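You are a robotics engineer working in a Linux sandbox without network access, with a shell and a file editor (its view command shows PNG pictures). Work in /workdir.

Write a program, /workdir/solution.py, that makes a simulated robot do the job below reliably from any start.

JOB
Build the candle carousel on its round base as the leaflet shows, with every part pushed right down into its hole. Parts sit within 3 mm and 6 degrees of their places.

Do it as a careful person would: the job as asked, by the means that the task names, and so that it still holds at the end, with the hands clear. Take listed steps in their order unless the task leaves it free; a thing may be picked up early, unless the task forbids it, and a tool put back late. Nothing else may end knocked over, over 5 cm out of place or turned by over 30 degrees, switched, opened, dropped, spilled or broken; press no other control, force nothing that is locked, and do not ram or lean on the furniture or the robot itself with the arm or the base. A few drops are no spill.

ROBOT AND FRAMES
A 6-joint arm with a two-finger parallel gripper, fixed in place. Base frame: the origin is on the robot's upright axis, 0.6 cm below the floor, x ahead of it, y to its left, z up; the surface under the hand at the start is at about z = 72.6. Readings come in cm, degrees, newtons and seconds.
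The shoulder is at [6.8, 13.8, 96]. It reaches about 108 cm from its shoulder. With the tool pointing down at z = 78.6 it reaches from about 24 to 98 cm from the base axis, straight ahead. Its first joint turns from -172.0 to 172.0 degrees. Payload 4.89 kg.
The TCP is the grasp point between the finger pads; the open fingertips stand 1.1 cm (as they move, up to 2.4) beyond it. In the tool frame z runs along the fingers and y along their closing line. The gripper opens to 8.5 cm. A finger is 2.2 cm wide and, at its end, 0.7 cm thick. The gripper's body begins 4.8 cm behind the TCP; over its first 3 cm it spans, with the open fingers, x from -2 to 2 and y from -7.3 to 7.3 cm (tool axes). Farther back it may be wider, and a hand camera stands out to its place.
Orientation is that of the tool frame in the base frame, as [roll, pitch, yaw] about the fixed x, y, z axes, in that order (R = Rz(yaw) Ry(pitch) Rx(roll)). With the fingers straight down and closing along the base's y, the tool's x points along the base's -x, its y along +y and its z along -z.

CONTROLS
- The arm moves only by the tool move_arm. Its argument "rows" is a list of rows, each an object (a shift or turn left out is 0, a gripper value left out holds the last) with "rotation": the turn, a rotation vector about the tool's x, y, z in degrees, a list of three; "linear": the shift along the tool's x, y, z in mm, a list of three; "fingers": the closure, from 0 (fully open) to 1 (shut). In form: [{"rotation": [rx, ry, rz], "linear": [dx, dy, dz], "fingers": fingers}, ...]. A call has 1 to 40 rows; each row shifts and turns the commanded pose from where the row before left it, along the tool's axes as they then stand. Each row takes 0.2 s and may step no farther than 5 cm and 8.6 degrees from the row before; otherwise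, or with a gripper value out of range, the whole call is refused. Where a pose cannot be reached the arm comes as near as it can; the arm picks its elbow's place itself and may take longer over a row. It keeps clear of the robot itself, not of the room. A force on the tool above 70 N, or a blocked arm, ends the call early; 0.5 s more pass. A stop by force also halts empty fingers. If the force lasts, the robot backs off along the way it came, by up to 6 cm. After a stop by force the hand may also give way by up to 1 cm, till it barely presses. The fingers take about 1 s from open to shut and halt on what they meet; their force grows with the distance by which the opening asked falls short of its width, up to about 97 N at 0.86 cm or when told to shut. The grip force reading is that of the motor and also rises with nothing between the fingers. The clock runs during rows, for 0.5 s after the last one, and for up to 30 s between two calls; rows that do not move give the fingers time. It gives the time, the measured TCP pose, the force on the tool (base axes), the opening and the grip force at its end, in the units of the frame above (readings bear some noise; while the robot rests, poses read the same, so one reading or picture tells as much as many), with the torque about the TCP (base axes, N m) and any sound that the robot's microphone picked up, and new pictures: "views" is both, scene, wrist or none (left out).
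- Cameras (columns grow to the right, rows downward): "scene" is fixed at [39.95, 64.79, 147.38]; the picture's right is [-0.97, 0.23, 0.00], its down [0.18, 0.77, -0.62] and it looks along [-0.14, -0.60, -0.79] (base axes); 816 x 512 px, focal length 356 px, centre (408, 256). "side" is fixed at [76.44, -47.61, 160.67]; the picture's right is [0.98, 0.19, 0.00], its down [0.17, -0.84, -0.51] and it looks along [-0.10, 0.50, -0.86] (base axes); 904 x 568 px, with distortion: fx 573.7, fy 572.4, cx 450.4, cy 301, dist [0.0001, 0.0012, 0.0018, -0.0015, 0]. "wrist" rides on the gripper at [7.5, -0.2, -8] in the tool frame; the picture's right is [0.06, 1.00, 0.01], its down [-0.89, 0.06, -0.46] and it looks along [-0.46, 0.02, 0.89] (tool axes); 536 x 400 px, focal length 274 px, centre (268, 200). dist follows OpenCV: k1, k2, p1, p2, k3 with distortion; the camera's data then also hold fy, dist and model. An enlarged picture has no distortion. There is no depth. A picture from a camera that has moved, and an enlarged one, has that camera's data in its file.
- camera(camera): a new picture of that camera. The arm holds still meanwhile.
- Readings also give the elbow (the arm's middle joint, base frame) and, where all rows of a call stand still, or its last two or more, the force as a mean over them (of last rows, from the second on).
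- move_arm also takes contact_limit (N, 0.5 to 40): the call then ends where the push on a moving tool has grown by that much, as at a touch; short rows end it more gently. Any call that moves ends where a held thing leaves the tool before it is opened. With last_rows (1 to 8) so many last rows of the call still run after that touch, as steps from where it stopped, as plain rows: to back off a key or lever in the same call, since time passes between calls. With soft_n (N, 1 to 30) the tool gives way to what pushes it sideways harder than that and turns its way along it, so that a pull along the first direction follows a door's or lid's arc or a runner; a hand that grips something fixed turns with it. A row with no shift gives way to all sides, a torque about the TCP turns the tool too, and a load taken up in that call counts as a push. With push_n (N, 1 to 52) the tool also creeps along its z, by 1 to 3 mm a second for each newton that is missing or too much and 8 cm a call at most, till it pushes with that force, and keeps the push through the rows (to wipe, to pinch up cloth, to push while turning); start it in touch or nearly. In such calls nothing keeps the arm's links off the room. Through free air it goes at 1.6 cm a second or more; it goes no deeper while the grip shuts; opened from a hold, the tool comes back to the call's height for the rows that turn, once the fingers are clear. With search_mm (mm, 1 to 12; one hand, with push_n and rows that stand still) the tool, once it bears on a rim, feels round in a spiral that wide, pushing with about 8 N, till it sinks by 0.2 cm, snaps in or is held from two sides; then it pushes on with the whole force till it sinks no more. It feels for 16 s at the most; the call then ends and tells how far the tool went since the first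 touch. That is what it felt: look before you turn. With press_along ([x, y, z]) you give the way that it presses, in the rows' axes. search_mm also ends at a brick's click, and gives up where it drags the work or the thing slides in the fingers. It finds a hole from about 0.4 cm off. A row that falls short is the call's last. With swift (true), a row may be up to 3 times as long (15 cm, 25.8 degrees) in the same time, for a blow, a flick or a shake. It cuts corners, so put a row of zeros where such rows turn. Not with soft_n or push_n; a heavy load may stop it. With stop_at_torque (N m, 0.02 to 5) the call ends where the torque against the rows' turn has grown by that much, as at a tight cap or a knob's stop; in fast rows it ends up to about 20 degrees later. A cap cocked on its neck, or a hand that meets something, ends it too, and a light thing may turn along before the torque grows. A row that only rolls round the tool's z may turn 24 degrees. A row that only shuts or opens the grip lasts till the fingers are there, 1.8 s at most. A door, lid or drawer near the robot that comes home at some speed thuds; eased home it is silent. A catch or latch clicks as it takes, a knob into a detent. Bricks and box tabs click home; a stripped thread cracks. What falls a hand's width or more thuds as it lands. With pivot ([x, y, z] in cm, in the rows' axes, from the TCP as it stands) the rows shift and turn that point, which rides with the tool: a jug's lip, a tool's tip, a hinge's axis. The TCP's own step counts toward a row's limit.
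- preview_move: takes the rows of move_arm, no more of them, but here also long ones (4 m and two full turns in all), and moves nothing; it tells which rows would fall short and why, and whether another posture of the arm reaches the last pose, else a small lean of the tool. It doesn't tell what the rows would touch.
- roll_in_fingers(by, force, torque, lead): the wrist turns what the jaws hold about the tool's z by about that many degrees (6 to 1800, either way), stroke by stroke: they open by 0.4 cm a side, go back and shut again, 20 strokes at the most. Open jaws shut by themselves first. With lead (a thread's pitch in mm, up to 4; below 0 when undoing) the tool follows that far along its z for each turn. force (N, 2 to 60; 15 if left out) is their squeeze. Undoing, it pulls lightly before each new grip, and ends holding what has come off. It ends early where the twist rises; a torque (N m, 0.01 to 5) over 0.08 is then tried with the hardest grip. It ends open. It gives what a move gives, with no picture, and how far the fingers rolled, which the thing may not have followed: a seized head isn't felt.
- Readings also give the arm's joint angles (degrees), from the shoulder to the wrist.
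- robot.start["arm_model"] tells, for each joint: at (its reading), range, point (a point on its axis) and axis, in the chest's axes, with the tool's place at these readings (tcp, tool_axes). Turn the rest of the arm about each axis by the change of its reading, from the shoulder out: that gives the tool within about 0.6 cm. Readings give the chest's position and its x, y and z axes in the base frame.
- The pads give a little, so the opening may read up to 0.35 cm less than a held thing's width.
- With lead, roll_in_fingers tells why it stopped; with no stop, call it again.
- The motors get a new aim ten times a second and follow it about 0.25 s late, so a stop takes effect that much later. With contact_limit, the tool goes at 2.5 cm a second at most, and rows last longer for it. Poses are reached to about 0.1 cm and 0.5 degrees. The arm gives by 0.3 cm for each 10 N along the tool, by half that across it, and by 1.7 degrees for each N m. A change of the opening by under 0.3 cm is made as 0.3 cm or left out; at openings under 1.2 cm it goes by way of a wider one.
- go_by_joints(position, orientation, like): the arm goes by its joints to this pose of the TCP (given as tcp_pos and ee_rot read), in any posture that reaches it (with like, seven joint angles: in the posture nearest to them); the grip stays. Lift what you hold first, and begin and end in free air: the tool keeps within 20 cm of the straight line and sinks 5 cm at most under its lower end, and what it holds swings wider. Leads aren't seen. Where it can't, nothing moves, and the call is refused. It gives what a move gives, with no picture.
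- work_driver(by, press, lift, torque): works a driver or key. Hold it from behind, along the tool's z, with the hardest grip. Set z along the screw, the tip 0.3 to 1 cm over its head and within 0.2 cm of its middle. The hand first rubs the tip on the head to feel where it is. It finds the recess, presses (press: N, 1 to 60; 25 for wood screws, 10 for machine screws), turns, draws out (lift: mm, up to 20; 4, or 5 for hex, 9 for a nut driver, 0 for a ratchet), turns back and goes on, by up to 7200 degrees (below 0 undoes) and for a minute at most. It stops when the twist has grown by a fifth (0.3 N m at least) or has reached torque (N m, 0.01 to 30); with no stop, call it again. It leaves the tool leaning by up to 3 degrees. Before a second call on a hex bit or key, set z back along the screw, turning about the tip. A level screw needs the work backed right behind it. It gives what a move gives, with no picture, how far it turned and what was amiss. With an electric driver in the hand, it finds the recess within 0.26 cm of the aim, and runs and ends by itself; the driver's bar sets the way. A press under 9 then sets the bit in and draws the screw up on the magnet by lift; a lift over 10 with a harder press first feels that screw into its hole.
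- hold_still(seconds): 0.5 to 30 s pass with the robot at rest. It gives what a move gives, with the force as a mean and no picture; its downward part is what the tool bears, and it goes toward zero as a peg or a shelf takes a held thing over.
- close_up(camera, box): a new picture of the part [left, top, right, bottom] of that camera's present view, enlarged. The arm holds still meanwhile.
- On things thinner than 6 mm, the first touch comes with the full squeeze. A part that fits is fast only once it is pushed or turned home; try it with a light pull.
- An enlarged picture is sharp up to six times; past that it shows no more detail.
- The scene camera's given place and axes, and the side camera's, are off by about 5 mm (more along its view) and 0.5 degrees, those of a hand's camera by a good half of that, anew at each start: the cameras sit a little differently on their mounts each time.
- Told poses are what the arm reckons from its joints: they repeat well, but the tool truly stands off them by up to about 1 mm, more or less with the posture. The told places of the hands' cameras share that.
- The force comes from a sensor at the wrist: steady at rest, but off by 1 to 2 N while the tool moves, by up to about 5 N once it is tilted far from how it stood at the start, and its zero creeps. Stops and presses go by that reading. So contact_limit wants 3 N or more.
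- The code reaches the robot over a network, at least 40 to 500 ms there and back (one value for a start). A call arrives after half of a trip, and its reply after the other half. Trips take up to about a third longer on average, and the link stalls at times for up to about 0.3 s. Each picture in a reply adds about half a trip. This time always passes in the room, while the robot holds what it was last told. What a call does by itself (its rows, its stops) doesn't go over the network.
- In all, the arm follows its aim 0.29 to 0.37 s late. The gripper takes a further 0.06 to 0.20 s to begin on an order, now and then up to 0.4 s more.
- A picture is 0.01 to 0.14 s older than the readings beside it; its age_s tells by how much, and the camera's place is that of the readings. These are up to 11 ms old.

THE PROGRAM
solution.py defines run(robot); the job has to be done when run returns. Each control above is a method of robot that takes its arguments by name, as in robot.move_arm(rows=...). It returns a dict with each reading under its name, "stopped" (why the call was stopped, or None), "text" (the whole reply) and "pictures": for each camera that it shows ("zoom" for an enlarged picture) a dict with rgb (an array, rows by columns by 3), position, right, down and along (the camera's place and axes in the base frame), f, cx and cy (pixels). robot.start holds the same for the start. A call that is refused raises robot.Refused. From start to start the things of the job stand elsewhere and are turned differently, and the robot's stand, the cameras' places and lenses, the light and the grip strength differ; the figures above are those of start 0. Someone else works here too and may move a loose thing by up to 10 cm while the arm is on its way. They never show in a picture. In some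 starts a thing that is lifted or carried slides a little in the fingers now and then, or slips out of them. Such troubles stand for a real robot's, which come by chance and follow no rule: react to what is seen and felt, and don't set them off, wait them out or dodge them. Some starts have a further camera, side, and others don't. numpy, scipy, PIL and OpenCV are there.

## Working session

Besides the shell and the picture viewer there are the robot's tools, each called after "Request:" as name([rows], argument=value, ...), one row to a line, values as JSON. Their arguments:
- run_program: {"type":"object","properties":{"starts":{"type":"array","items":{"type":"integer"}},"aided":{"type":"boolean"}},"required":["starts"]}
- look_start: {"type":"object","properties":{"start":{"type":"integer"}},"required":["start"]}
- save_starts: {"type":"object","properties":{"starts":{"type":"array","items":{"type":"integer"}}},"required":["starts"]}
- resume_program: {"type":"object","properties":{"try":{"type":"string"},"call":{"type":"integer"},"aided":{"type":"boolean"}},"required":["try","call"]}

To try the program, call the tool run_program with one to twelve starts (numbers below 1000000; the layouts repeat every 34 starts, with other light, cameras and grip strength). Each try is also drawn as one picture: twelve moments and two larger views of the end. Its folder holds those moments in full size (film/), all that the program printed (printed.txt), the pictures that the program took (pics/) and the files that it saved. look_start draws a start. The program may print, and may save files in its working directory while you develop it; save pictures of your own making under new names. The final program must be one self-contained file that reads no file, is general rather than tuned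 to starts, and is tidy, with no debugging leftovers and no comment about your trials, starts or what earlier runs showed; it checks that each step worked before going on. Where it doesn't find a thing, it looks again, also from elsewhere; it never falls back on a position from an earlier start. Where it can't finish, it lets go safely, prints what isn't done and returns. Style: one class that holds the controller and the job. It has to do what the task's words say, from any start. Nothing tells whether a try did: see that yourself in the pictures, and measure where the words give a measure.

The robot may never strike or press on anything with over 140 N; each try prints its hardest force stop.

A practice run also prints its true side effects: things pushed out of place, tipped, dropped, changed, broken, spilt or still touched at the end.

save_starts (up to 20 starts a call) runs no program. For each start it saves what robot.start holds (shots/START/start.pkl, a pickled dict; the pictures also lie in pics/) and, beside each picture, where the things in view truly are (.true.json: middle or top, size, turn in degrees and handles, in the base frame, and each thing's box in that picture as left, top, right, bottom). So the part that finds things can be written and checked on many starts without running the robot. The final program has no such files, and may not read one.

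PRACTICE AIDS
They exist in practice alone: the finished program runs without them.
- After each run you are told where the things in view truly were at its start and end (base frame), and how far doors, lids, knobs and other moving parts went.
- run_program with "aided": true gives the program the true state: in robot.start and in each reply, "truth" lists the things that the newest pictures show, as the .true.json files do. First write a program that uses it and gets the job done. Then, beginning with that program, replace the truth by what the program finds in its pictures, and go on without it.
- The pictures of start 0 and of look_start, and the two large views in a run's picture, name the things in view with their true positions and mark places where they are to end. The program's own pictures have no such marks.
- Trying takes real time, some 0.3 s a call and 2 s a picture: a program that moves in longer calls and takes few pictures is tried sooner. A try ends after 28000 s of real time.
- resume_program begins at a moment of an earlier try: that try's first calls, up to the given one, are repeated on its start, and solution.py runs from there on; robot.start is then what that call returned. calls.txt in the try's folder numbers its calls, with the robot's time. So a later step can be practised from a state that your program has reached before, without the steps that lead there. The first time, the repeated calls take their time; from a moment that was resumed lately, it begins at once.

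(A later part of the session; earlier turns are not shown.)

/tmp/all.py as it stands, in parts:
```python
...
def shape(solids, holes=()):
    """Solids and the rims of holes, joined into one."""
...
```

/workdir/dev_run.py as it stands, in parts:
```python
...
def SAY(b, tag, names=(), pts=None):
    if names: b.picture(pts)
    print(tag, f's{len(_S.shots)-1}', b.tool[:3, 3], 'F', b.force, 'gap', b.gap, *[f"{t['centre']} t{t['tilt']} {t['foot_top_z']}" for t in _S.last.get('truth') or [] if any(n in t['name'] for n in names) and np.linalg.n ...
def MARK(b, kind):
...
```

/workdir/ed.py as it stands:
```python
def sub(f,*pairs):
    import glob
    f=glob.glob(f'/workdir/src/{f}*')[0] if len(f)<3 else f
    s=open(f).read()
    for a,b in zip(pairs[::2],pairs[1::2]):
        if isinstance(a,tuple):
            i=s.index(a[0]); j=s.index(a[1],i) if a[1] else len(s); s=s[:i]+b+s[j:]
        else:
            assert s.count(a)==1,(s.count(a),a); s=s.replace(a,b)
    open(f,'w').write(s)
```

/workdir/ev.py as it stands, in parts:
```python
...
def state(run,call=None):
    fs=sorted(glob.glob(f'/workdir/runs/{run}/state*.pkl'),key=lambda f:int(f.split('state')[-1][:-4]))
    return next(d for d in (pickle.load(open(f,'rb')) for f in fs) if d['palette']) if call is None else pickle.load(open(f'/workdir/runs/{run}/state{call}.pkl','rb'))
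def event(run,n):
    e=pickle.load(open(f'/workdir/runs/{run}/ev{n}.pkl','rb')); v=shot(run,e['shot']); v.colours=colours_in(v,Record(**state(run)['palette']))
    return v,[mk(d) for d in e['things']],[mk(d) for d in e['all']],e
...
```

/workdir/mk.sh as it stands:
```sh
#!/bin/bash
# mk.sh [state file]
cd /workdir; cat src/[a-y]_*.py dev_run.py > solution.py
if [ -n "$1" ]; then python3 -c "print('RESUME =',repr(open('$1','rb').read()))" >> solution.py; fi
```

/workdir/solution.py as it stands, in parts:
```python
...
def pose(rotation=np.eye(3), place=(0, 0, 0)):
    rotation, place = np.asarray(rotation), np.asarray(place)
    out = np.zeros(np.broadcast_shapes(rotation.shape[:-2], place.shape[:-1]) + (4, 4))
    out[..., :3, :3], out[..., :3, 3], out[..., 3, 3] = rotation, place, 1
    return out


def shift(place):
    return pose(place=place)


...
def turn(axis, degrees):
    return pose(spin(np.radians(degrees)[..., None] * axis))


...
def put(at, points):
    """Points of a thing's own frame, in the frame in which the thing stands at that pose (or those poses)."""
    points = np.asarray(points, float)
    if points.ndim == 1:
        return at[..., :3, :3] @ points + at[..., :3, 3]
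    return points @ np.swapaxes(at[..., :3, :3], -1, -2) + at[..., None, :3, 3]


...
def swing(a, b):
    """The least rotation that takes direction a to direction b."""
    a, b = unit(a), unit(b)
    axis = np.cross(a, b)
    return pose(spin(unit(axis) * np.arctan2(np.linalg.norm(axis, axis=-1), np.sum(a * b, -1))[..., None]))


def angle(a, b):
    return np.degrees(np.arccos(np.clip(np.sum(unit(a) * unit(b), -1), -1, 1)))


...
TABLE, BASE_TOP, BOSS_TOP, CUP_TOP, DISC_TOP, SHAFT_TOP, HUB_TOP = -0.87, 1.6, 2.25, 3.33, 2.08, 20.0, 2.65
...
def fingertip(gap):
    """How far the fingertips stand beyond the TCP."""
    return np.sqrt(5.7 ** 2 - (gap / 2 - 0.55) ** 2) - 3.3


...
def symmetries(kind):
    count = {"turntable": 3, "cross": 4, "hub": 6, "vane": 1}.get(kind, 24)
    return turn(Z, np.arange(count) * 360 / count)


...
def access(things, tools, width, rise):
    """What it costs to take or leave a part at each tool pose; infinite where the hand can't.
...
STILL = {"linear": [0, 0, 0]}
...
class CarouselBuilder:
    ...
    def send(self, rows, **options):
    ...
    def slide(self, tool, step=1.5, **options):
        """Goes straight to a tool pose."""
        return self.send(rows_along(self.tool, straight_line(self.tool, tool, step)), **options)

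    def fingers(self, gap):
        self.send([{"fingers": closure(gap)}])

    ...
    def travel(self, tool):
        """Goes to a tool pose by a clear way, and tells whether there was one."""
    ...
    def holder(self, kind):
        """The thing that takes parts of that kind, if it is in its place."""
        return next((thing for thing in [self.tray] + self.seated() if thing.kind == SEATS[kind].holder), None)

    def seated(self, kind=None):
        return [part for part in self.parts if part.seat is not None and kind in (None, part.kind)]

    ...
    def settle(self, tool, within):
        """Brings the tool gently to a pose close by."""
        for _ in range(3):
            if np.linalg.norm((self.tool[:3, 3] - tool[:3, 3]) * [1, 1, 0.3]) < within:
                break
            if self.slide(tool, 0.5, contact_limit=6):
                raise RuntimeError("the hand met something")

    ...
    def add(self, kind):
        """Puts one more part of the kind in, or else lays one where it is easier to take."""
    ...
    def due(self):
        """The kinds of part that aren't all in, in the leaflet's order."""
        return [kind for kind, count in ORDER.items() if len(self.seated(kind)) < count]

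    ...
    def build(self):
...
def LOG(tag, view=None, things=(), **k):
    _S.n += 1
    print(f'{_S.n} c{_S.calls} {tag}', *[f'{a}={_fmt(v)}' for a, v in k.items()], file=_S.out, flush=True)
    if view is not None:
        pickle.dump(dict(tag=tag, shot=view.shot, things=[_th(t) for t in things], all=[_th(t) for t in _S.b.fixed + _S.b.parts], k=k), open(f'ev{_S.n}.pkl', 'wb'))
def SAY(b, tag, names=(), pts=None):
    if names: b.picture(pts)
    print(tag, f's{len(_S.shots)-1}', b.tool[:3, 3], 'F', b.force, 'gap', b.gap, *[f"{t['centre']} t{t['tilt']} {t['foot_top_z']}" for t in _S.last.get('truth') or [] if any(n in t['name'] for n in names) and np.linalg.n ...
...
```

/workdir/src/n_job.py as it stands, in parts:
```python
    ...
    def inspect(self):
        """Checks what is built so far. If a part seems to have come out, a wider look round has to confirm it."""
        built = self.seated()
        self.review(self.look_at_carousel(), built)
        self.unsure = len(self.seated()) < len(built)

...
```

```bash
cd /workdir && ./mk.sh runs/029_start146/state781.pkl && cat >> solution.py <<'E'
def EXP(b):
    b.build()
    hub = b.holder("vane")
    for k in range(2):
        gap = 2.2 * b.scale
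        top = put(hub.pose, (HUB_TOP + 1.19) * b.scale * Z) + fingertip(gap) * Z
        tools = shift(top) @ swing(hub.pose[:3, 2], Z) @ pose(hub.pose[:3, :3]) @ symmetries("hub") @ turn(Y, 180)
        tool = tools[access(b.fixed, tools, gap, 3).argmin()]
        b.fingers(gap)
        b.travel(shift(4 * Z) @ tool)
        SAY(b, 'above', ['hub', 'vane'])
        b.slide(shift(-0.3 * Z) @ tool, 0.2, contact_limit=4)
        b.send([STILL] * 5, push_n=10 + 8 * k)
        SAY(b, 'pressed', ['hub', 'vane']); print(b.tool[:3, 3] - tool[:3, 3])
        b.slide(shift(4 * Z) @ tool, 0.2)
        b.robot.hold_still(seconds=10)
        SAY(b, 'after', ['hub', 'vane'])
E
```

```text
(no output)
```

Request:
resume_program(try="029_start146", call=781, aided=true)

```text
start 146: the program ran to its end; ended at 1768 s after 96 calls; force stops 0; side effects: none; picture: runs/030_start146/film.png
truly, at the start (base frame, cm): carousel turntable middle [83.9, 23.0, 81.9], turned -4.0 degrees; small turned tree middle [40.4, 30.6, 75.0], turned 50.0 degrees; small turned tree middle [53.5, 12.3, 74.2], turned -50.0 degrees; small turned tree middle [45.1, 25.6, 75.0], turned 94.0 degrees; turned pillar middle [85.1, 13.5, 80.0], turned 116.0 degrees; turned pillar middle [89.8, 17.2, 80.0], turned -7.0 degrees; turned pillar middle [88.4, 9.4, 80.0], turned 151.0 degrees; turned pillar middle [93.0, 13.1, 80.0], turned 118.0 degrees; carousel cross middle [74.5, 4.7, 72.6], turned 72.0 degrees; thin candle middle [42.8, 33.9, 75.9], turned 163.0 degrees; thin candle middle [46.8, 36.7, 75.9], turned -175.0 degrees; thin candle middle [59.3, 46.4, 75.9], turned 101.0 degrees; thin candle middle [64.9, 48.3, 75.9], turned -128.0 degrees; vane hub middle [60.6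, 13.1, 74.1], turned -99.0 degrees; wooden vane middle [37.7, 40.2, 74.3], turned 129.0 degrees; wooden vane middle [37.5, 52.9, 72.0], turned -148.0 degrees
truly, at the end (base frame, cm): carousel turntable middle [66.1, 29.5, 82.4], turned 69.0 degrees; small turned tree middle [68.8, 28.4, 77.2], turned 76.0 degrees; small turned tree middle [63.7, 27.6, 77.2], turned -37.0 degrees; small turned tree middle [65.6, 32.5, 77.2], turned 76.0 degrees; turned pillar middle [72.4, 28.8, 80.0], turned 115.0 degrees; turned pillar middle [66.8, 35.8, 80.0], turned -6.0 degrees; turned pillar middle [65.3, 23.1, 80.0], turned 1.0 degrees; turned pillar middle [59.7, 30.3, 80.0], turned 114.0 degrees; carousel cross middle [66.1, 29.5, 86.3], turned -96.0 degrees; thin candle middle [72.7, 34.7, 77.6], turned -95.0 degrees; thin candle middle [71.3, 22.7, 77.6], turned 158.0 degrees; thin candle middle [60.7, 36.1, 77.6], turned -90.0 degrees; thin candle middle [59.3, 24.3, 77.6], turned -141.0 degrees; vane hub middle [66.0, 29.5, 92.2], turned -110.0 degrees; wooden vane middle [69.8, 25.0, 92.8], turned -50.0 degrees; wooden vane middle [60.2, 28.5, 92.6], turned -170.0 degrees
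The carousel is built.
above s18 [ 65.84  29.57 100.12] F [-0.18  0.06 -0.47] gap 2.07 [66.0, 29.5, 92.2] t3 [90.0, 94.3] [69.7, 25.0, 92.9] t3 [91.3, 94.6] [60.1, 28.5, 92.3] t7 [90.3, 94.4]
pressed s19 [66.06 29.35 96.19] F [-0.86  0.3   9.24] gap 2.07 [66.0, 29.5, 92.1] t0 [90.2, 94.1] [69.8, 24.9, 92.7] t3 [90.9, 94.4] [60.2, 28.5, 92.8] t0 [91.3, 94.4]
[ 0.12 -0.11 -0.  ]
after s20 [65.85 29.53 99.75] F [-0.5 -0.1 -0.8] gap 2.07 [66.0, 29.5, 92.2] t1 [90.2, 94.2] [69.8, 25.0, 92.8] t3 [91.0, 94.5] [60.2, 28.5, 92.6] t4 [90.8, 94.4]
above s21 [ 65.98  29.5  100.16] F [ 0.01  0.2  -0.94] gap 2.07 [66.0, 29.5, 92.2] t1 [90.2, 94.2] [69.8, 25.0, 92.8] t3 [91.0, 94.5] [60.2, 28.5, 92.6] t4 [90.8, 94.4]
pressed s22 [66.05 29.51 96.16] F [-1.72 -0.05 15.1 ] gap 2.07 [66.1, 29.5, 92.2] t0 [90.2, 94.1] [69.8, 25.0, 92.7] t3 [90.9, 94.4] [60.2, 28.5, 92.8] t0 [91.3, 94.4]
[ 0.11  0.05 -0.03]
after s23 [65.85 29.37 99.23] F [-0.5  0.  -1.2] gap 2.07 [66.0, 29.5, 92.2] t1 [90.2, 94.2] [69.8, 25.0, 92.8] t3 [91.0, 94.5] [60.2, 28.5, 92.6] t4 [90.8, 94.4]
```

```bash
cd /workdir && cat > e1.py <<'E'
from ed import sub
sub('n','''    def lay_down(self, places):''','''    def level(self, hub):
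        """Sets the hub straight, which the pushes on single vanes may have cocked, with both fingertips on the vanes' roots."""
        hub.pushes += 1
        gap = 2.2 * self.scale
        top = put(hub.pose, (HUB_TOP + 1.19) * self.scale * Z) + fingertip(gap) * Z
        tools = shift(top) @ swing(hub.pose[:3, 2], Z) @ pose(hub.pose[:3, :3]) @ symmetries("hub") @ turn(Y, 180)
        tool = tools[access(self.fixed, tools, gap, 4.0).argmin()]
        self.fingers(gap)
        if self.travel(shift(4 * Z) @ tool):
            self.settle(shift(Z) @ tool, 0.15)
            self.slide(shift(-0.3 * Z) @ tool, 0.2, contact_limit=4)
            self.send([STILL] * 5, push_n=10)
            LOG("NOTE", level=angle(hub.pose[:3, 2], Z), off=self.tool[:3, 3] - tool[:3, 3])
            self.slide(shift(4 * Z) @ self.tool, 0.2)
            self.inspect()

    def lay_down(self, places):''',
'''        elif self.due():
            self.add(self.due()[0])
''','''        elif self.due():
            self.add(self.due()[0])
        elif angle(hub.pose[:3, 2], Z) > 1.6 and hub.pushes < 3:
            self.level(hub)
''',
'''and part.pushes < 2]
''','''and part.pushes < 2]
        hub = next(iter(self.seated("hub")), None)
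''')
E
python3 e1.py && ./mk.sh && python3 -c "import ast;ast.parse(open('solution.py').read())"; rm -rf runs/027_* runs/01[0-7]_*; python3 -c "print([34*k+l for k,l in zip((11,23,37,41,53,67,71,83,97,101),(0,2,5,7,8,9,11,12,13,14))])"
```

```text
[374, 784, 1263, 1401, 1810, 2287, 2425, 2834, 3311, 3448]
```

Request:
run_program(starts=[374,784,1263,1401,1810,2287,2425,2834,3311,3448], aided=true)

```text
start 374: the program ran to its end; ended at 1960 s after 1102 calls; force stops 0; side effects: none; picture: runs/031_start374/film.png
truly, at the start (base frame, cm): carousel turntable middle [87.0, -4.5, 83.5], turned -84.0 degrees; small turned tree middle [57.7, -10.7, 76.4], turned -114.0 degrees; small turned tree middle [51.7, -7.4, 75.5], turned -85.0 degrees; small turned tree middle [59.4, 20.5, 76.4], turned 138.0 degrees; turned pillar middle [87.1, -14.4, 81.5], turned -59.0 degrees; turned pillar middle [92.3, -11.3, 81.5], turned 90.0 degrees; turned pillar middle [89.9, -19.0, 81.5], turned -59.0 degrees; turned pillar middle [95.1, -15.8, 81.5], turned 125.0 degrees; carousel cross middle [72.3, -22.8, 73.9], turned 36.0 degrees; thin candle middle [48.7, 10.1, 77.3], turned 103.0 degrees; thin candle middle [53.2, 12.9, 77.3], turned -16.0 degrees; thin candle middle [64.7, 22.5, 77.3], turned 4.0 degrees; thin candle middle [70.9, 23.7, 77.3], turned 76.0 degrees; vane hub middle [63.9, -10.9, 75.5], turned 132.0 degrees; wooden vane middle [41.1, 14.1, 74.1], turned -75.0 degrees; wooden vane middle [37.0, 27.8, 74.4], turned 154.0 degrees
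truly, at the end (base frame, cm): carousel turntable middle [68.1, 6.5, 84.1], turned -104.0 degrees; small turned tree middle [68.9, 4.3, 78.4], turned -95.0 degrees; small turned tree middle [64.9, 7.9, 78.9], turned -153.0 degrees; small turned tree middle [70.1, 9.5, 79.0], turned 78.0 degrees; turned pillar middle [71.2, 13.5, 81.5], turned -88.0 degrees; turned pillar middle [64.7, 2.0, 81.5], turned -104.0 degrees; turned pillar middle [62.2, 10.9, 81.5], turned -99.0 degrees; turned pillar middle [73.7, 4.4, 81.5], turned -152.0 degrees; carousel cross middle [68.4, 5.3, 93.4], turned 23.0 degrees; thin candle middle [48.7, 10.1, 77.3], turned 103.0 degrees; thin candle middle [53.2, 12.9, 77.3], turned -16.0 degrees; thin candle middle [64.8, 22.5, 77.3], turned 4.0 degrees; thin candle middle [70.9, 23.7, 77.3], turned 76.0 degrees; vane hub middle [63.9, -10.9, 75.5], turned 132.0 degrees; wooden vane middle [41.1, 14.1, 74.1], turned -76.0 degrees; wooden vane middle [37.0, 27.9, 74.4], turned 153.0 degrees
the hand met something
the hand met something
the cross isn't seen in the fingers
the cross isn't seen in the fingers
the cross isn't seen in its hole
no turntable can be taken
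no turntable can be taken
no turntable can be taken
no turntable can be taken
no turntable can be taken
no turntable can be taken
Not done: 1 x turntable not put in, 3 x tree not put in, 4 x pillar not put in, 1 x cross not put in, 4 x candle not put in, 1 x hub not put in, 6 x vane not put in

start 784: the program ran to its end; ended at 1462 s after 717 calls; force stops 0; side effects: none; picture: runs/031_start784/film.png
truly, at the start (base frame, cm): carousel turntable middle [78.9, 28.4, 83.2], turned -38.0 degrees; small turned tree middle [32.2, 23.0, 75.0], turned 150.0 degrees; small turned tree middle [45.7, 16.2, 75.9], turned 162.0 degrees; small turned tree middle [52.0, 14.7, 76.2], turned -38.0 degrees; turned pillar middle [82.6, 18.8, 81.1], turned 103.0 degrees; turned pillar middle [86.5, 23.7, 81.1], turned 47.0 degrees; turned pillar middle [87.0, 15.4, 81.1], turned -112.0 degrees; turned pillar middle [90.8, 20.4, 81.1], turned -131.0 degrees; carousel cross middle [72.4, 5.0, 73.3], turned 40.0 degrees; thin candle middle [36.5, 28.5, 76.8], turned 41.0 degrees; thin candle middle [39.8, 32.8, 76.8], turned 28.0 degrees; thin candle middle [51.5, 43.7, 76.8], turned -98.0 degrees; thin candle middle [50.2, 50.0, 76.8], turned 86.0 degrees; vane hub middle [59.7, 9.4, 74.9], turned -100.0 degrees; wooden vane middle [26.9, 34.7, 75.1], turned 142.0 degrees; wooden vane middle [30.5, 39.2, 75.1], turned 142.0 degrees
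truly, at the end (base frame, cm): carousel turntable middle [58.8, 30.8, 83.8], turned -38.0 degrees; small turned tree middle [56.8, 28.3, 78.2], turned -69.0 degrees; small turned tree middle [57.7, 33.7, 78.2], turned -156.0 degrees; small turned tree middle [62.0, 30.3, 78.2], turned 23.0 degrees; turned pillar middle [58.0, 37.6, 81.1], turned 97.0 degrees; turned pillar middle [65.6, 31.6, 81.1], turned 17.0 degrees; turned pillar middle [52.0, 29.9, 81.1], turned -83.0 degrees; turned pillar middle [59.6, 24.0, 81.1], turned 110.0 degrees; carousel cross middle [58.8, 30.8, 87.9], turned 97.0 degrees; thin candle middle [53.3, 23.6, 78.6], turned -147.0 degrees; thin candle middle [65.9, 25.2, 78.7], turned 15.0 degrees; thin candle middle [51.7, 36.3, 78.6], turned -100.0 degrees; thin candle middle [64.3, 37.9, 78.7], turned 166.0 degrees; vane hub middle [58.8, 30.8, 94.1], turned -97.0 degrees; wooden vane middle [63.8, 27.0, 94.7], turned -37.0 degrees; wooden vane middle [53.8, 34.5, 94.7], turned 143.0 degrees
The carousel is built.

start 1263: the program ran to its end; ended at 1763 s after 1081 calls; force stops 0; side effects: none; picture: runs/031_start1263/film.png
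truly, at the start (base frame, cm): carousel turntable middle [78.7, 49.8, 84.0], turned 86.0 degrees; small turned tree middle [46.3, 56.7, 76.7], turned -95.0 degrees; small turned tree middle [42.5, 36.1, 75.8], turned -44.0 degrees; small turned tree middle [53.4, 27.7, 75.8], turned 15.0 degrees; turned pillar middle [82.7, 40.3, 82.0], turned 22.0 degrees; turned pillar middle [86.4, 45.4, 82.0], turned -46.0 degrees; turned pillar middle [87.1, 37.1, 82.0], turned 13.0 degrees; turned pillar middle [90.8, 42.2, 82.0], turned 143.0 degrees; carousel cross middle [74.2, 27.0, 74.2], turned 105.0 degrees; thin candle middle [36.4, 48.5, 77.7], turned 116.0 degrees; thin candle middle [42.2, 52.2, 77.7], turned -168.0 degrees; thin candle middle [49.0, 65.9, 77.7], turned 80.0 degrees; thin candle middle [52.2, 70.3, 77.7], turned 82.0 degrees; vane hub middle [59.0, 33.5, 75.8], turned 122.0 degrees; wooden vane middle [36.8, 41.0, 73.9], turned -30.0 degrees; wooden vane middle [28.8, 55.6, 74.4], turned 50.0 degrees
truly, at the end (base frame, cm): carousel turntable middle [58.5, 51.6, 84.6], turned 82.0 degrees; small turned tree middle [57.4, 54.5, 79.0], turned 31.0 degrees; small turned tree middle [56.6, 49.1, 79.0], turned -67.0 degrees; small turned tree middle [61.7, 51.1, 79.0], turned 96.0 degrees; turned pillar middle [57.5, 58.2, 82.0], turned 113.0 degrees; turned pillar middle [51.8, 50.5, 82.0], turned -66.0 degrees; turned pillar middle [65.3, 52.6, 82.0], turned 39.0 degrees; turned pillar middle [59.6, 44.8, 82.0], turned -167.0 degrees; carousel cross middle [58.6, 51.6, 88.8], turned 99.0 degrees; thin candle middle [53.2, 44.2, 79.5], turned -124.0 degrees; thin candle middle [51.3, 56.8, 79.5], turned -167.0 degrees; thin candle middle [63.8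, 58.7, 79.5], turned -141.0 degrees; thin candle middle [65.7, 46.2, 79.5], turned 81.0 degrees; vane hub middle [58.6, 51.5, 94.9], turned 142.0 degrees; wooden vane middle [57.8, 45.3, 95.4], turned -98.0 degrees; wooden vane middle [63.6, 47.7, 95.2], turned -38.0 degrees
no vane can be taken
no vane can be taken
no vane can be taken
no vane can be taken
no vane can be taken
no vane can be taken
no vane can be taken
Not done: 1 x vane not put in

start 1401: the program ran to its end; ended at 2411 s after 1242 calls; force stops 0; side effects: none; picture: runs/031_start1401/film.png
truly, at the start (base frame, cm): carousel turntable middle [75.4, 29.8, 82.5], turned -40.0 degrees; small turned tree middle [22.5, 32.3, 74.7], turned 165.0 degrees; small turned tree middle [47.1, 11.7, 74.7], turned -150.0 degrees; small turned tree middle [68.4, 45.3, 74.7], turned -60.0 degrees; turned pillar middle [78.5, 20.5, 80.5], turned -40.0 degrees; turned pillar middle [82.4, 25.1, 80.5], turned 48.0 degrees; turned pillar middle [82.5, 17.1, 80.5], turned 25.0 degrees; turned pillar middle [86.4, 21.7, 80.5], turned 80.0 degrees; carousel cross middle [68.5, 7.6, 73.1], turned -177.0 degrees; thin candle middle [34.7, 31.6, 76.4], turned -108.0 degrees; thin candle middle [38.1, 35.6, 76.4], turned 10.0 degrees; thin candle middle [46.5, 49.2, 76.4], turned 89.0 degrees; thin candle middle [49.6, 53.2, 76.4], turned 79.0 degrees; vane hub middle [53.7, 13.0, 74.6], turned -115.0 degrees; wooden vane middle [17.9, 41.5, 73.9], turned -19.0 degrees; wooden vane middle [29.4, 42.1, 74.7], turned 140.0 degrees
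truly, at the end (base frame, cm): carousel turntable middle [56.0, 32.9, 83.1], turned -40.0 degrees; small turned tree middle [59.0, 32.4, 77.7], turned 54.0 degrees; small turned tree middle [55.0, 35.8, 77.7], turned -107.0 degrees; small turned tree middle [54.0, 30.5, 77.7], turned -124.0 degrees; turned pillar middle [62.5, 33.5, 80.6], turned -52.0 degrees; turned pillar middle [55.5, 39.4, 80.5], turned 45.0 degrees; turned pillar middle [56.6, 26.4, 80.5], turned -88.0 degrees; turned pillar middle [49.5, 32.4, 80.5], turned 76.0 degrees; carousel cross middle [56.0, 32.9, 87.1], turned -175.0 degrees; thin candle middle [61.7, 39.5, 78.2], turned -124.0 degrees; thin candle middle [49.4, 38.5, 78.2], turned -149.0 degrees; thin candle middle [62.7, 27.3, 78.2], turned 104.0 degrees; thin candle middle [50.5, 26.4, 78.2], turned -142.0 degrees; vane hub middle [56.1, 32.9, 93.0], turned -40.0 degrees; wooden vane middle [55.1, 27.0, 93.7], turned -100.0 degrees; wooden vane middle [51.5, 36.8, 93.7], turned 140.0 degrees
the hub isn't where it was
the vane slipped out of the fingers
a vane is missing
a vane is missing
a vane is missing
a vane is missing
a vane is missing
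a vane is missing
a vane is missing
Not done: 1 x vane not put in

start 1810: the program ran to its end; ended at 1210 s after 754 calls; force stops 0; side effects: carousel turntable on the floor; picture: runs/031_start1810/film.png
truly, at the start (base frame, cm): carousel turntable middle [69.5, 47.3, 81.5], turned 130.0 degrees; small turned tree middle [45.1, 24.9, 73.9], turned -92.0 degrees; small turned tree middle [13.9, 45.4, 73.9], turned 141.0 degrees; small turned tree middle [47.6, 29.1, 74.7], turned 97.0 degrees; turned pillar middle [73.9, 38.9, 79.6], turned -32.0 degrees; turned pillar middle [77.0, 43.8, 79.6], turned 7.0 degrees; turned pillar middle [78.2, 36.2, 79.6], turned 57.0 degrees; turned pillar middle [81.3, 41.1, 79.6], turned 171.0 degrees; carousel cross middle [65.2, 25.4, 72.4], turned 123.0 degrees; thin candle middle [32.8, 43.3, 75.6], turned 91.0 degrees; thin candle middle [33.1, 47.7, 75.6], turned -163.0 degrees; thin candle middle [40.9, 60.3, 75.6], turned 56.0 degrees; thin candle middle [43.6, 64.6, 75.6], turned -58.0 degrees; vane hub middle [38.1, 29.3, 73.0], turned -123.0 degrees; wooden vane middle [21.0, 48.2, 74.0], turned 148.0 degrees; wooden vane middle [37.1, 54.3, 72.6], turned -133.0 degrees
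truly, at the end (base frame, cm): carousel turntable middle [23.3, 13.3, 4.2], turned -162.0 degrees; small turned tree middle [46.9, 44.8, 74.3], turned -29.0 degrees; small turned tree middle [54.7, 53.1, 74.4], turned -22.0 degrees; small turned tree middle [55.7, 49.3, 74.4], turned -105.0 degrees; turned pillar middle [73.9, 38.9, 79.6], turned -32.0 degrees; turned pillar middle [77.0, 43.8, 79.6], turned 7.0 degrees; turned pillar middle [64.4, 37.3, 72.8], turned 176.0 degrees; turned pillar middle [81.3, 41.1, 79.6], turned 171.0 degrees; carousel cross middle [65.2, 25.4, 72.4], turned 123.0 degrees; thin candle middle [32.8, 43.3, 75.6], turned 91.0 degrees; thin candle middle [33.1, 47.7, 75.6], turned -163.0 degrees; thin candle middle [40.9, 60.3, 75.6], turned 56.0 degrees; thin candle middle [43.6, 64.6, 75.6], turned -58.0 degrees; vane hub middle [38.1, 29.3, 73.0], turned -123.0 degrees; wooden vane middle [21.0, 48.2, 74.0], turned 148.0 degrees; wooden vane middle [37.1, 54.3, 72.6], turned -133.0 degrees
the pillar doesn't find its hole
the tray isn't where it was
the tray isn't where it was
the tray isn't where it was
the hand met something
the turntable doesn't find its hole
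a turntable is missing
Not done: 1 x turntable not put in, 3 x tree not put in, 4 x pillar not put in, 1 x cross not put in, 4 x candle not put in, 1 x hub not put in, 6 x vane not put in

start 2287: the program ran to its end; ended at 1417 s after 735 calls; force stops 0; side effects: none; picture: runs/031_start2287/film.png
truly, at the start (base frame, cm): carousel turntable middle [83.2, 32.7, 82.1], turned 104.0 degrees; small turned tree middle [37.2, 59.4, 74.5], turned 13.0 degrees; small turned tree middle [78.3, 43.7, 75.3], turned 146.0 degrees; small turned tree middle [40.2, 35.3, 75.3], turned 88.0 degrees; turned pillar middle [85.9, 23.6, 80.2], turned -123.0 degrees; turned pillar middle [89.8, 27.9, 80.2], turned 146.0 degrees; turned pillar middle [89.6, 20.2, 80.2], turned -173.0 degrees; turned pillar middle [93.5, 24.5, 80.2], turned -172.0 degrees; carousel cross middle [76.4, 12.4, 73.0], turned 168.0 degrees; thin candle middle [45.9, 33.9, 76.2], turned -41.0 degrees; thin candle middle [47.5, 39.8, 76.2], turned 28.0 degrees; thin candle middle [57.5, 50.7, 76.2], turned -142.0 degrees; thin candle middle [62.4, 52.6, 76.2], turned -106.0 degrees; vane hub middle [59.6, 16.6, 74.4], turned -134.0 degrees; wooden vane middle [25.7, 47.4, 73.3], turned 139.0 degrees; wooden vane middle [39.3, 46.4, 74.6], turned 137.0 degrees
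truly, at the end (base frame, cm): carousel turntable middle [64.7, 36.6, 83.3], turned -162.0 degrees; small turned tree middle [59.5, 40.6, 75.0], turned -48.0 degrees; small turned tree middle [69.2, 33.4, 75.0], turned 155.0 degrees; small turned tree middle [79.3, 26.2, 73.5], turned 163.0 degrees; turned pillar middle [85.9, 23.6, 80.2], turned -123.0 degrees; turned pillar middle [69.8, 20.8, 73.4], turned 110.0 degrees; turned pillar middle [89.6, 20.2, 80.2], turned -173.0 degrees; turned pillar middle [93.6, 24.5, 80.2], turned -172.0 degrees; carousel cross middle [76.4, 12.4, 73.0], turned 168.0 degrees; thin candle middle [45.9, 33.9, 76.2], turned -41.0 degrees; thin candle middle [47.5, 39.8, 76.2], turned 28.0 degrees; thin candle middle [57.5, 50.7, 76.2], turned -142.0 degrees; thin candle middle [62.5, 52.6, 76.2], turned -106.0 degrees; vane hub middle [59.6, 16.6, 74.4], turned -134.0 degrees; wooden vane middle [25.7, 47.4, 73.3], turned 138.0 degrees; wooden vane middle [39.3, 46.4, 74.6], turned 137.0 degrees
the tray isn't where it was
the tray isn't where it was
the tray isn't where it was
the turntable doesn't find its hole
the tray isn't where it was
Not done: 3 x tree not put in, 4 x pillar not put in, 1 x cross not put in, 4 x candle not put in, 1 x hub not put in, 6 x vane not put in, a turntable stands 6 mm proud

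start 2425: the program ran to its end; ended at 1150 s after 661 calls; force stops 0; side effects: none; picture: runs/031_start2425/film.png
truly, at the start (base frame, cm): carousel turntable middle [81.5, 24.4, 83.6], turned 74.0 degrees; small turned tree middle [72.5, 41.4, 76.5], turned -114.0 degrees; small turned tree middle [39.9, 28.4, 76.5], turned 133.0 degrees; small turned tree middle [45.4, 19.9, 76.5], turned 127.0 degrees; turned pillar middle [83.1, 14.4, 81.6], turned -50.0 degrees; turned pillar middle [87.8, 18.4, 81.6], turned -109.0 degrees; turned pillar middle [86.5, 10.3, 81.6], turned -50.0 degrees; turned pillar middle [91.3, 14.3, 81.6], turned 147.0 degrees; carousel cross middle [71.1, 6.2, 74.0], turned -167.0 degrees; thin candle middle [40.8, 33.3, 77.4], turned -61.0 degrees; thin candle middle [47.3, 35.4, 77.4], turned -42.0 degrees; thin candle middle [58.3, 44.2, 77.4], turned -39.0 degrees; thin candle middle [61.1, 50.3, 77.4], turned -150.0 degrees; vane hub middle [60.4, 10.4, 75.5], turned 162.0 degrees; wooden vane middle [30.3, 41.8, 74.7], turned 102.0 degrees; wooden vane middle [37.3, 44.8, 75.7], turned 130.0 degrees
truly, at the end (base frame, cm): carousel turntable middle [62.7, 30.9, 84.2], turned 74.0 degrees; small turned tree middle [62.0, 33.9, 78.7], turned -135.0 degrees; small turned tree middle [60.4, 28.7, 78.7], turned 50.0 degrees; small turned tree middle [65.7, 30.0, 78.7], turned 22.0 degrees; turned pillar middle [63.3, 37.5, 81.6], turned -25.0 degrees; turned pillar middle [69.4, 30.3, 81.6], turned -125.0 degrees; turned pillar middle [56.1, 31.5, 81.6], turned -3.0 degrees; turned pillar middle [62.1, 24.2, 81.6], turned -155.0 degrees; carousel cross middle [62.8, 30.9, 88.3], turned 175.0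 degrees; thin candle middle [69.4, 36.5, 79.2], turned -109.0 degrees; thin candle middle [55.9, 25.2, 79.2], turned 64.0 degrees; thin candle middle [57.0, 37.6, 79.2], turned -16.0 degrees; thin candle middle [68.4, 24.0, 79.2], turned -160.0 degrees; vane hub middle [62.7, 30.9, 94.4], turned -171.0 degrees; wooden vane middle [64.9, 36.6, 94.8], turned 69.0 degrees; wooden vane middle [66.6, 26.1, 94.9], turned -51.0 degrees
The carousel is built.

start 2834: the program ran to its end; ended at 1215 s after 644 calls; force stops 0; side effects: none; picture: runs/031_start2834/film.png
truly, at the start (base frame, cm): carousel turntable middle [83.9, 6.3, 83.5], turned -52.0 degrees; small turned tree middle [39.7, 12.6, 76.3], turned 74.0 degrees; small turned tree middle [50.6, -0.5, 76.3], turned 92.0 degrees; small turned tree middle [43.0, 6.2, 75.4], turned 59.0 degrees; turned pillar middle [85.2, -3.8, 81.5], turned 118.0 degrees; turned pillar middle [90.1, 0.1, 81.5], turned -79.0 degrees; turned pillar middle [88.6, -8.1, 81.5], turned 38.0 degrees; turned pillar middle [93.5, -4.2, 81.5], turned 16.0 degrees; carousel cross middle [70.5, -13.9, 73.8], turned 21.0 degrees; thin candle middle [40.2, 17.2, 77.2], turned -35.0 degrees; thin candle middle [47.3, 20.0, 77.2], turned -110.0 degrees; thin candle middle [57.5, 31.7, 77.2], turned -175.0 degrees; thin candle middle [64.1, 33.2, 77.2], turned 74.0 degrees; vane hub middle [57.9, -5.9, 75.3], turned -84.0 degrees; wooden vane middle [35.3, 24.8, 75.5], turned 128.0 degrees; wooden vane middle [39.8, 28.4, 75.5], turned 128.0 degrees
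truly, at the end (base frame, cm): carousel turntable middle [65.1, 13.4, 84.1], turned -50.0 degrees; small turned tree middle [68.0, 12.4, 78.6], turned 57.0 degrees; small turned tree middle [64.5, 16.6, 78.6], turned 142.0 degrees; small turned tree middle [62.7, 11.4, 78.6], turned -110.0 degrees; turned pillar middle [58.3, 14.3, 81.5], turned 118.0 degrees; turned pillar middle [65.9, 20.2, 81.5], turned -94.0 degrees; turned pillar middle [64.3, 6.8, 81.5], turned 78.0 degrees; turned pillar middle [71.8, 12.7, 81.5], turned -21.0 degrees; carousel cross middle [65.1, 13.5, 88.3], turned 84.0 degrees; thin candle middle [59.5, 20.4, 79.0], turned 21.0 degrees; thin candle middle [70.6, 6.4, 79.0], turned -112.0 degrees; thin candle middle [58.0, 8.0, 79.0], turned 83.0 degrees; thin candle middle [72.1, 19.1, 79.0], turned -106.0 degrees; vane hub middle [65.0, 13.4, 94.4], turned -52.0 degrees; wooden vane middle [58.8, 12.6, 94.9], turned -172.0 degrees; wooden vane middle [62.7, 7.7, 94.9], turned -112.0 degrees
The carousel is built.

start 3311: the program ran to its end; ended at 1443 s after 765 calls; force stops 0; side effects: none; picture: runs/031_start3311/film.png
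truly, at the start (base frame, cm): carousel turntable middle [77.2, 44.0, 83.0], turned -37.0 degrees; small turned tree middle [36.0, 35.1, 75.3], turned -52.0 degrees; small turned tree middle [43.2, 31.4, 75.3], turned 121.0 degrees; small turned tree middle [42.6, 50.9, 76.2], turned -163.0 degrees; turned pillar middle [80.8, 35.1, 81.1], turned 13.0 degrees; turned pillar middle [84.3, 39.8, 81.1], turned 4.0 degrees; turned pillar middle [83.6, 29.5, 80.8], turned 139.0 degrees; turned pillar middle [88.5, 36.7, 81.1], turned -153.0 degrees; carousel cross middle [70.1, 22.0, 73.8], turned 169.0 degrees; thin candle middle [39.0, 42.0, 77.1], turned -137.0 degrees; thin candle middle [39.4, 49.4, 77.1], turned 67.0 degrees; thin candle middle [49.4, 59.4, 77.1], turned -90.0 degrees; thin candle middle [52.4, 63.5, 77.1], turned -150.0 degrees; vane hub middle [58.0, 29.0, 75.3], turned -150.0 degrees; wooden vane middle [17.7, 50.9, 73.1], turned 111.0 degrees; wooden vane middle [31.5, 53.2, 75.4], turned 143.0 degrees
truly, at the end (base frame, cm): carousel turntable middle [58.2, 45.8, 83.6], turned -37.0 degrees; small turned tree middle [61.1, 45.5, 78.3], turned -141.0 degrees; small turned tree middle [56.4, 43.4, 78.3], turned 114.0 degrees; small turned tree middle [57.0, 48.6, 78.3], turned -137.0 degrees; turned pillar middle [64.5, 46.8, 81.1], turned 0.0 degrees; turned pillar middle [57.3, 52.1, 81.1], turned -2.0 degrees; turned pillar middle [51.9, 44.9, 81.1], turned 172.0 degrees; turned pillar middle [59.2, 39.5, 81.1], turned 70.0 degrees; carousel cross middle [58.2, 45.9, 87.5], turned -172.0 degrees; thin candle middle [63.2, 52.6, 78.7], turned -170.0 degrees; thin candle middle [65.0, 40.8, 78.7], turned 30.0 degrees; thin candle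 middle [51.4, 50.8, 78.7], turned -47.0 degrees; thin candle middle [53.2, 39.1, 78.7], turned -87.0 degrees; vane hub middle [58.2, 45.8, 93.3], turned -155.0 degrees; wooden vane middle [57.7, 39.9, 93.8], turned -95.0 degrees; wooden vane middle [53.4, 49.2, 93.9], turned 145.0 degrees
the vane slipped out of the fingers
The carousel is built.

start 3448: the program ran to its end; ended at 1216 s after 669 calls; force stops 0; side effects: none; picture: runs/031_start3448/film.png
truly, at the start (base frame, cm): carousel turntable middle [92.4, 21.8, 83.0], turned -45.0 degrees; small turned tree middle [48.6, 21.7, 75.3], turned 104.0 degrees; small turned tree middle [43.2, 25.4, 75.3], turned 170.0 degrees; small turned tree middle [57.8, 10.8, 75.3], turned -79.0 degrees; turned pillar middle [94.8, 12.4, 81.0], turned -161.0 degrees; turned pillar middle [99.0, 16.6, 81.0], turned 83.0 degrees; turned pillar middle [98.5, 8.7, 81.0], turned 147.0 degrees; turned pillar middle [102.7, 12.9, 81.0], turned -92.0 degrees; carousel cross middle [83.3, 0.6, 73.7], turned -54.0 degrees; thin candle middle [52.1, 29.3, 77.0], turned 64.0 degrees; thin candle middle [56.4, 30.4, 77.0], turned -29.0 degrees; thin candle middle [67.8, 38.7, 77.0], turned 126.0 degrees; thin candle middle [72.7, 43.0, 77.0], turned -25.0 degrees; vane hub middle [70.3, 6.6, 75.2], turned -157.0 degrees; wooden vane middle [44.5, 33.6, 75.3], turned 135.0 degrees; wooden vane middle [48.3, 37.4, 75.3], turned 135.0 degrees
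truly, at the end (base frame, cm): carousel turntable middle [73.9, 26.3, 83.5], turned -45.0 degrees; small turned tree middle [71.8, 24.2, 78.3], turned 73.0 degrees; small turned tree middle [73.1, 29.2, 78.3], turned -149.0 degrees; small turned tree middle [76.8, 25.5, 78.3], turned 8.0 degrees; turned pillar middle [73.9, 32.7, 81.0], turned -170.0 degrees; turned pillar middle [67.5, 26.3, 81.1], turned 43.0 degrees; turned pillar middle [80.3, 26.3, 81.0], turned -165.0 degrees; turned pillar middle [73.9, 19.9, 81.0], turned -40.0 degrees; carousel cross middle [73.9, 26.4, 87.5], turned 0.0 degrees; thin candle middle [67.9, 20.3, 78.7], turned -31.0 degrees; thin candle middle [80.0, 20.2, 78.7], turned 81.0 degrees; thin candle middle [79.9, 32.4, 78.7], turned 80.0 degrees; thin candle middle [67.9, 32.3, 78.7], turned -16.0 degrees; vane hub middle [73.9, 26.3, 93.3], turned -165.0 degrees; wooden vane middle [78.0, 22.1, 93.9], turned -45.0 degrees; wooden vane middle [68.1, 24.8, 93.8], turned -165.0 degrees
The carousel is built.
```

```bash
cd /workdir && for s in 1810 2287; do python3 lg.py 031_start$s | cut -c1-200 | head -24; n=$(grep -n TROUBLE runs/031_start$s/log.txt | head -1 | cut -d: -f1); head -$n runs/031_start$s/log.txt | grep -v " down " | tail -11 | cut -c1-170; done
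```

```text
# 031_start1810
turn0 c1
turn0 c77 #1 t30 $0.7 d-1.19 p0.04/11 s0.83 #13 SORT n1 
tree0 c112 #14 t19 $2.0 d-0.11 d-0.60 p0.02/7 s0.70
tree1 c138 #27 t20 $2.0 d-0.05 d-0.55 p0.05/7 p0.04/8 s0.71
tree2 c168 #41 t20 $2.9 d-0.60 p0.00/8 p-0.02/8 s0.71 #57 SORT n4 
pill0 c203 #58 t20 $0.3 d-0.22 d-0.54 d-0.49 d-0.50 d-0.44 d-0.45 d-0.42 d-0.43 d-0.37 d-0.45 d-0.40 d-0.45 d-0.40 d-0.43 d-0.37 d-0.43 d-0.39 d-0.44 d-0.41 d-0.46 d-0.41 d-0.43 d-0.40 d-0.44 d-0.42 d
pill0 c313 101 c318 TROUBLE what=the tray isn't where it was
pill0 c318 102 c335 laid parts=20 moved=6.21
pill0 c335 low:tree0.28 low:tree0.15 low:tree0.28 #123 SORT n1 
turn0 c401 #124 t30 $1.2 129 c415 TROUBLE what=the tray isn't where it was
turn0 c415 132 c420 TROUBLE what=the tray isn't where it was
turn0 c420 133 c437 laid parts=20 moved=9.35
turn0 c437 low:tree0.08 low:tree0.07 low:tree0.09 #154 SORT n1 
turn0 c503 #155 t49 $6.1 SLID#157[0.07, -0.04, 0.19] 161 c520 TROUBLE what=the hand met something
turn0 c520 d0.49 d0.47 d0.43 d0.43 d0.44 d0.42 d0.42 d0.41 d0.34 d0.38 d0.34 d0.34 d0.33 d0.36 d0.32 d0.32 183 c599 TROUBLE what=the turntable doesn't find its hole
turn0 c599 184 c604 NOTE stopped=None heard=thud 185 c616 laid parts=19 moved=27.98
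turn0 c616 186 c662 PREVIEW text=would fall short: row 11 (row 11: the arm would meet the robot's body; short by 0.8 cm a 187 c663 PREVIEW text=would fall short: row 12 (row 12: the arm would meet the
turn0 c685 209 c685 TROUBLE what=a turntable is missing
turn0 c685 #229 SORT n1  parts=19
None0 c754 parts 19 real 2394 cpu 452
57 c203 sorted proud=tu-0.02 tr-0.01 tr-0.00 tr-0.01 parts=20
== pillar 0 call 203 parts 20 real 659 cpu 96
58 c207 before support=0.64 move=[-0.07 0.10 0.00] tilt=19.94 cost=0.32 skew=0.00 grip=[-3.17 0.00 9.41] axis=[0.34 0.00 -0.94]
59 c210 shut error=[-0.03 -0.03 0.01] gap=-0.03 force=[-0.39 0.55 -0.64] squeeze=40.30
60 c212 grip slid=False support=[0.59 0.59] move=[-0.03 -0.07 0.00] turn=[-0.27 -0.10 0.12]
61 c215 grip slid=False support=[0.62 0.62] move=[0.01 -0.04 0.00] turn=[0.10 -0.05 -0.03]
62 c217 holder support=0.71 samples=162 move=[-0.08 -0.01 0.00] turn=[0.00 0.00 -0.14]
63 c217 grip slid=False support=[0.60 0.60] move=[-0.03 0.03 0.00] turn=[0.04 0.07 -0.02]
80 c266 holder support=0.52 samples=162 move=[-0.06 0.01 0.02] turn=[0.00 0.00 0.02]
81 c266 grip slid=False support=[0.62 0.62] move=[0.01 0.03 0.00] turn=[0.31 -0.04 -0.13]
98 c313 TROUBLE what=the pillar doesn't find its hole
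# 031_start2287
turn0 c1
turn0 c77 #1 t30 $0.7 d-1.22 p-0.00/11 s0.88 #13 SORT n1 
tree0 c111 #14 t20 $2.0 d-0.60 p0.01/6 s0.61
tree1 c135 #27 t20 $2.0 d-0.64 p-0.04/8 p-0.04/8 s0.65
tree2 c160 #40 t20 $2.1 d-0.58 p0.03/8 s0.68 #55 SORT n4 
pill0 c194 #56 t20 $0.3 d-0.29 d-0.59 d-0.55 d-0.56 d-0.53 d-0.54 d-0.49 d-0.57 d-0.54 d-0.57 d-0.53 d-0.55 d-0.50 d-0.54 d-0.50 d-0.55 79 c252 TROUBLE what=the tray isn't where it was
pill0 c252 82 c257 TROUBLE what=the tray isn't where it was
pill0 c257 83 c274 laid parts=20 moved=6.29
pill0 c274 low:turntable0.15 low:tree0.06 low:tree0.05 low:tree0.07 #104 SORT n1 
turn0 c340 #105 t30 $1.2 110 c354 TROUBLE what=the tray isn't where it was
turn0 c354 d-0.21 d-0.33 d-0.54 d-0.57 d-0.43 d-0.56 d-0.18 d-0.35 d-0.55 d-0.55 d-0.55 d-0.55 d-0.55 d-0.56 d-0.57 d-0.57 d-0.53 d-0.52 d-0.52 d-0.53 d-0.53 d-0.54 d-0.44 d-0.53 d-0.53 d-0.53 d-0.54 
turn0 c449 149 c466 laid parts=20 moved=8.78
turn0 c466 #170 SORT n1 
turn0 c532 #171 t15 $0.9 d-0.60 d-0.60 d-0.61 p0.62/11 p0.64/18 p0.64/27 185 c563 TROUBLE what=the tray isn't where it was
turn0 c563 #206 SORT n1 tu0.63
tree0 c629 #207 t40 $1.9 p0.57/15 p0.57/17 p0.57/25 p0.57/35 #215 SORT n1 tu0.60
tree0 c655 #216 t40 $2.1 p0.58/17 p0.57/28 p0.56/38 #223 SORT n1 tu0.61
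tree0 c680 #224 t2 $24.6 227 c706 laid parts=20 moved=1.88
tree0 c706 #228 t10 $18.9 231 c732 laid parts=20 moved=1.79
None1 c735 parts 20 real 2663 cpu 486
54 c194 review kind=tree support=0.54 samples=582 moved=0.17
55 c194 sorted proud=tu-0.01 tr-0.00 tr-0.00 tr0.00 parts=20
== pillar 0 call 194 parts 20 real 649 cpu 70
56 c198 before support=0.61 move=[-0.02 -0.02 0.00] tilt=19.90 cost=0.32 skew=0.00 grip=[-3.17 -0.00 9.40] axis=[0.34 0.00 -0.94]
57 c201 shut error=[0.04 0.03 0.05] gap=-0.04 force=[-0.16 0.61 0.35] squeeze=52.90
58 c203 grip slid=False support=[0.51 0.51] move=[0.01 0.06 0.00] turn=[0.28 -0.03 -0.12]
59 c206 grip slid=False support=[0.58 0.58] move=[0.04 -0.01 0.00] turn=[-0.02 -0.01 0.01]
60 c208 holder support=0.70 samples=159 move=[0.02 0.01 0.01] turn=[0.00 0.00 -0.04]
61 c208 grip slid=False support=[0.54 0.54] move=[-0.04 -0.01 0.00] turn=[-0.03 0.17 0.02]
78 c252 holder support=0.25 samples=160 move=[-0.01 -0.06 0.01] turn=[0.00 0.00 -0.12]
79 c252 TROUBLE what=the tray isn't where it was
```

```bash
cd /workdir && sed -n '/^64 /,/^69 /p' runs/031_start1810/log.txt | cut -c1-170; sed -n '/^62 /,/^67 /p' runs/031_start2287/log.txt | cut -c1-170; python3 ev.py 031_start1810 62 63 80 031_start2287 60 61 78; cat > t1.py <<'E'
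from ev import *
for run in sorted(glob.glob('runs/03*')+glob.glob('runs/029*')):
    run=run.split('/')[1]; print(run, round(state(run)['scale'],3),end='; ')
for run,n in (('031_start1810',63),('031_start2287',61)):
    v,th,al,e=event(run,n); p=th[0]
    print(put(p.pose,8*p.shape.scale*Z),[ (t['centre'],t['tilt'],t['foot_top_z']) for t in v.truth if 'pillar' in t['name']], p.pose[:3,3], al[0].pose[:3,3])
E
python3 t1.py
```

```text
64 c221 down nudge=[0.00 0.00 0.00] off=[-0.03 0.00 -0.22] force=[1.51 1.08 0.02]
65 c222 down nudge=[0.00 0.00 0.00] off=[0.07 0.05 -0.54] force=[-0.19 1.68 0.62] firm=True
66 c227 down nudge=[-0.06 0.11 0.00] off=[-0.05 0.06 -0.49] force=[-0.76 -0.14 -0.08]
67 c228 down nudge=[-0.06 0.11 0.00] off=[-0.02 0.07 -0.50] force=[-0.76 0.16 2.72] firm=True
68 c232 down nudge=[-0.05 0.11 0.00] off=[-0.04 0.08 -0.44] force=[-1.08 0.65 1.02]
69 c233 down nudge=[-0.05 0.11 0.00] off=[0.00 0.05 -0.45] force=[-0.18 0.25 3.82] firm=True
62 c211 down nudge=[0.00 0.00 0.00] off=[0.05 0.02 -0.29] force=[0.60 -0.43 -0.48]
63 c212 down nudge=[0.00 0.00 0.00] off=[0.05 0.01 -0.59] force=[1.20 -0.13 0.82] firm=True
64 c217 down nudge=[0.01 -0.13 0.00] off=[-0.05 -0.16 -0.55] force=[-0.26 0.52 1.00]
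65 c218 down nudge=[0.01 -0.13 0.00] off=[0.04 -0.08 -0.56] force=[-1.06 0.22 2.90] firm=True
66 c221 down nudge=[0.01 -0.12 0.00] off=[-0.04 -0.12 -0.53] force=[0.41 0.64 0.68]
67 c222 down nudge=[0.01 -0.12 0.00] off=[0.04 -0.10 -0.54] force=[0.21 0.64 3.28] firm=True
029_start137 0.973; 029_start140 0.977; 029_start146 0.942; 029_start24 0.94; 029_start37 0.926; 029_start51 0.941; 029_start63 0.972; 029_start65 0.998; 030_start146 0.942; 031_start1263 0.998; 031_start1401 0.96; 031_start1810 0.928; 031_start2287 0.926; 031_start2425 0.982; 031_start2834 0.995; 031_start3311 0.939; 031_start3448 0.945; 031_start374 0.968; 031_start784 1.002; [56.935 48.935 81.577] [([73.9, 38.9, 79.6], 0, [72.2, 87.0]), ([77.0, 43.8, 79.6], 0, [72.2, 87.0]), ([56.9, 49.0, 81.6], 0, [74.2, 89.0]), ([81.3, 41.1, 79.6], 0, [72.2, 87.0])] [56.956 48.924 74.152] [50.771 47.478 71.854]
[64.427 42.808 82.181] [([85.9, 23.6, 80.2], 0, [72.8, 87.6]), ([64.5, 42.8, 82.2], 0, [74.8, 89.6]), ([89.6, 20.2, 80.2], 0, [72.8, 87.6]), ([93.5, 24.5, 80.2], 0, [72.8, 87.6])] [64.428 42.806 74.77 ] [64.695 36.486 72.495]
```

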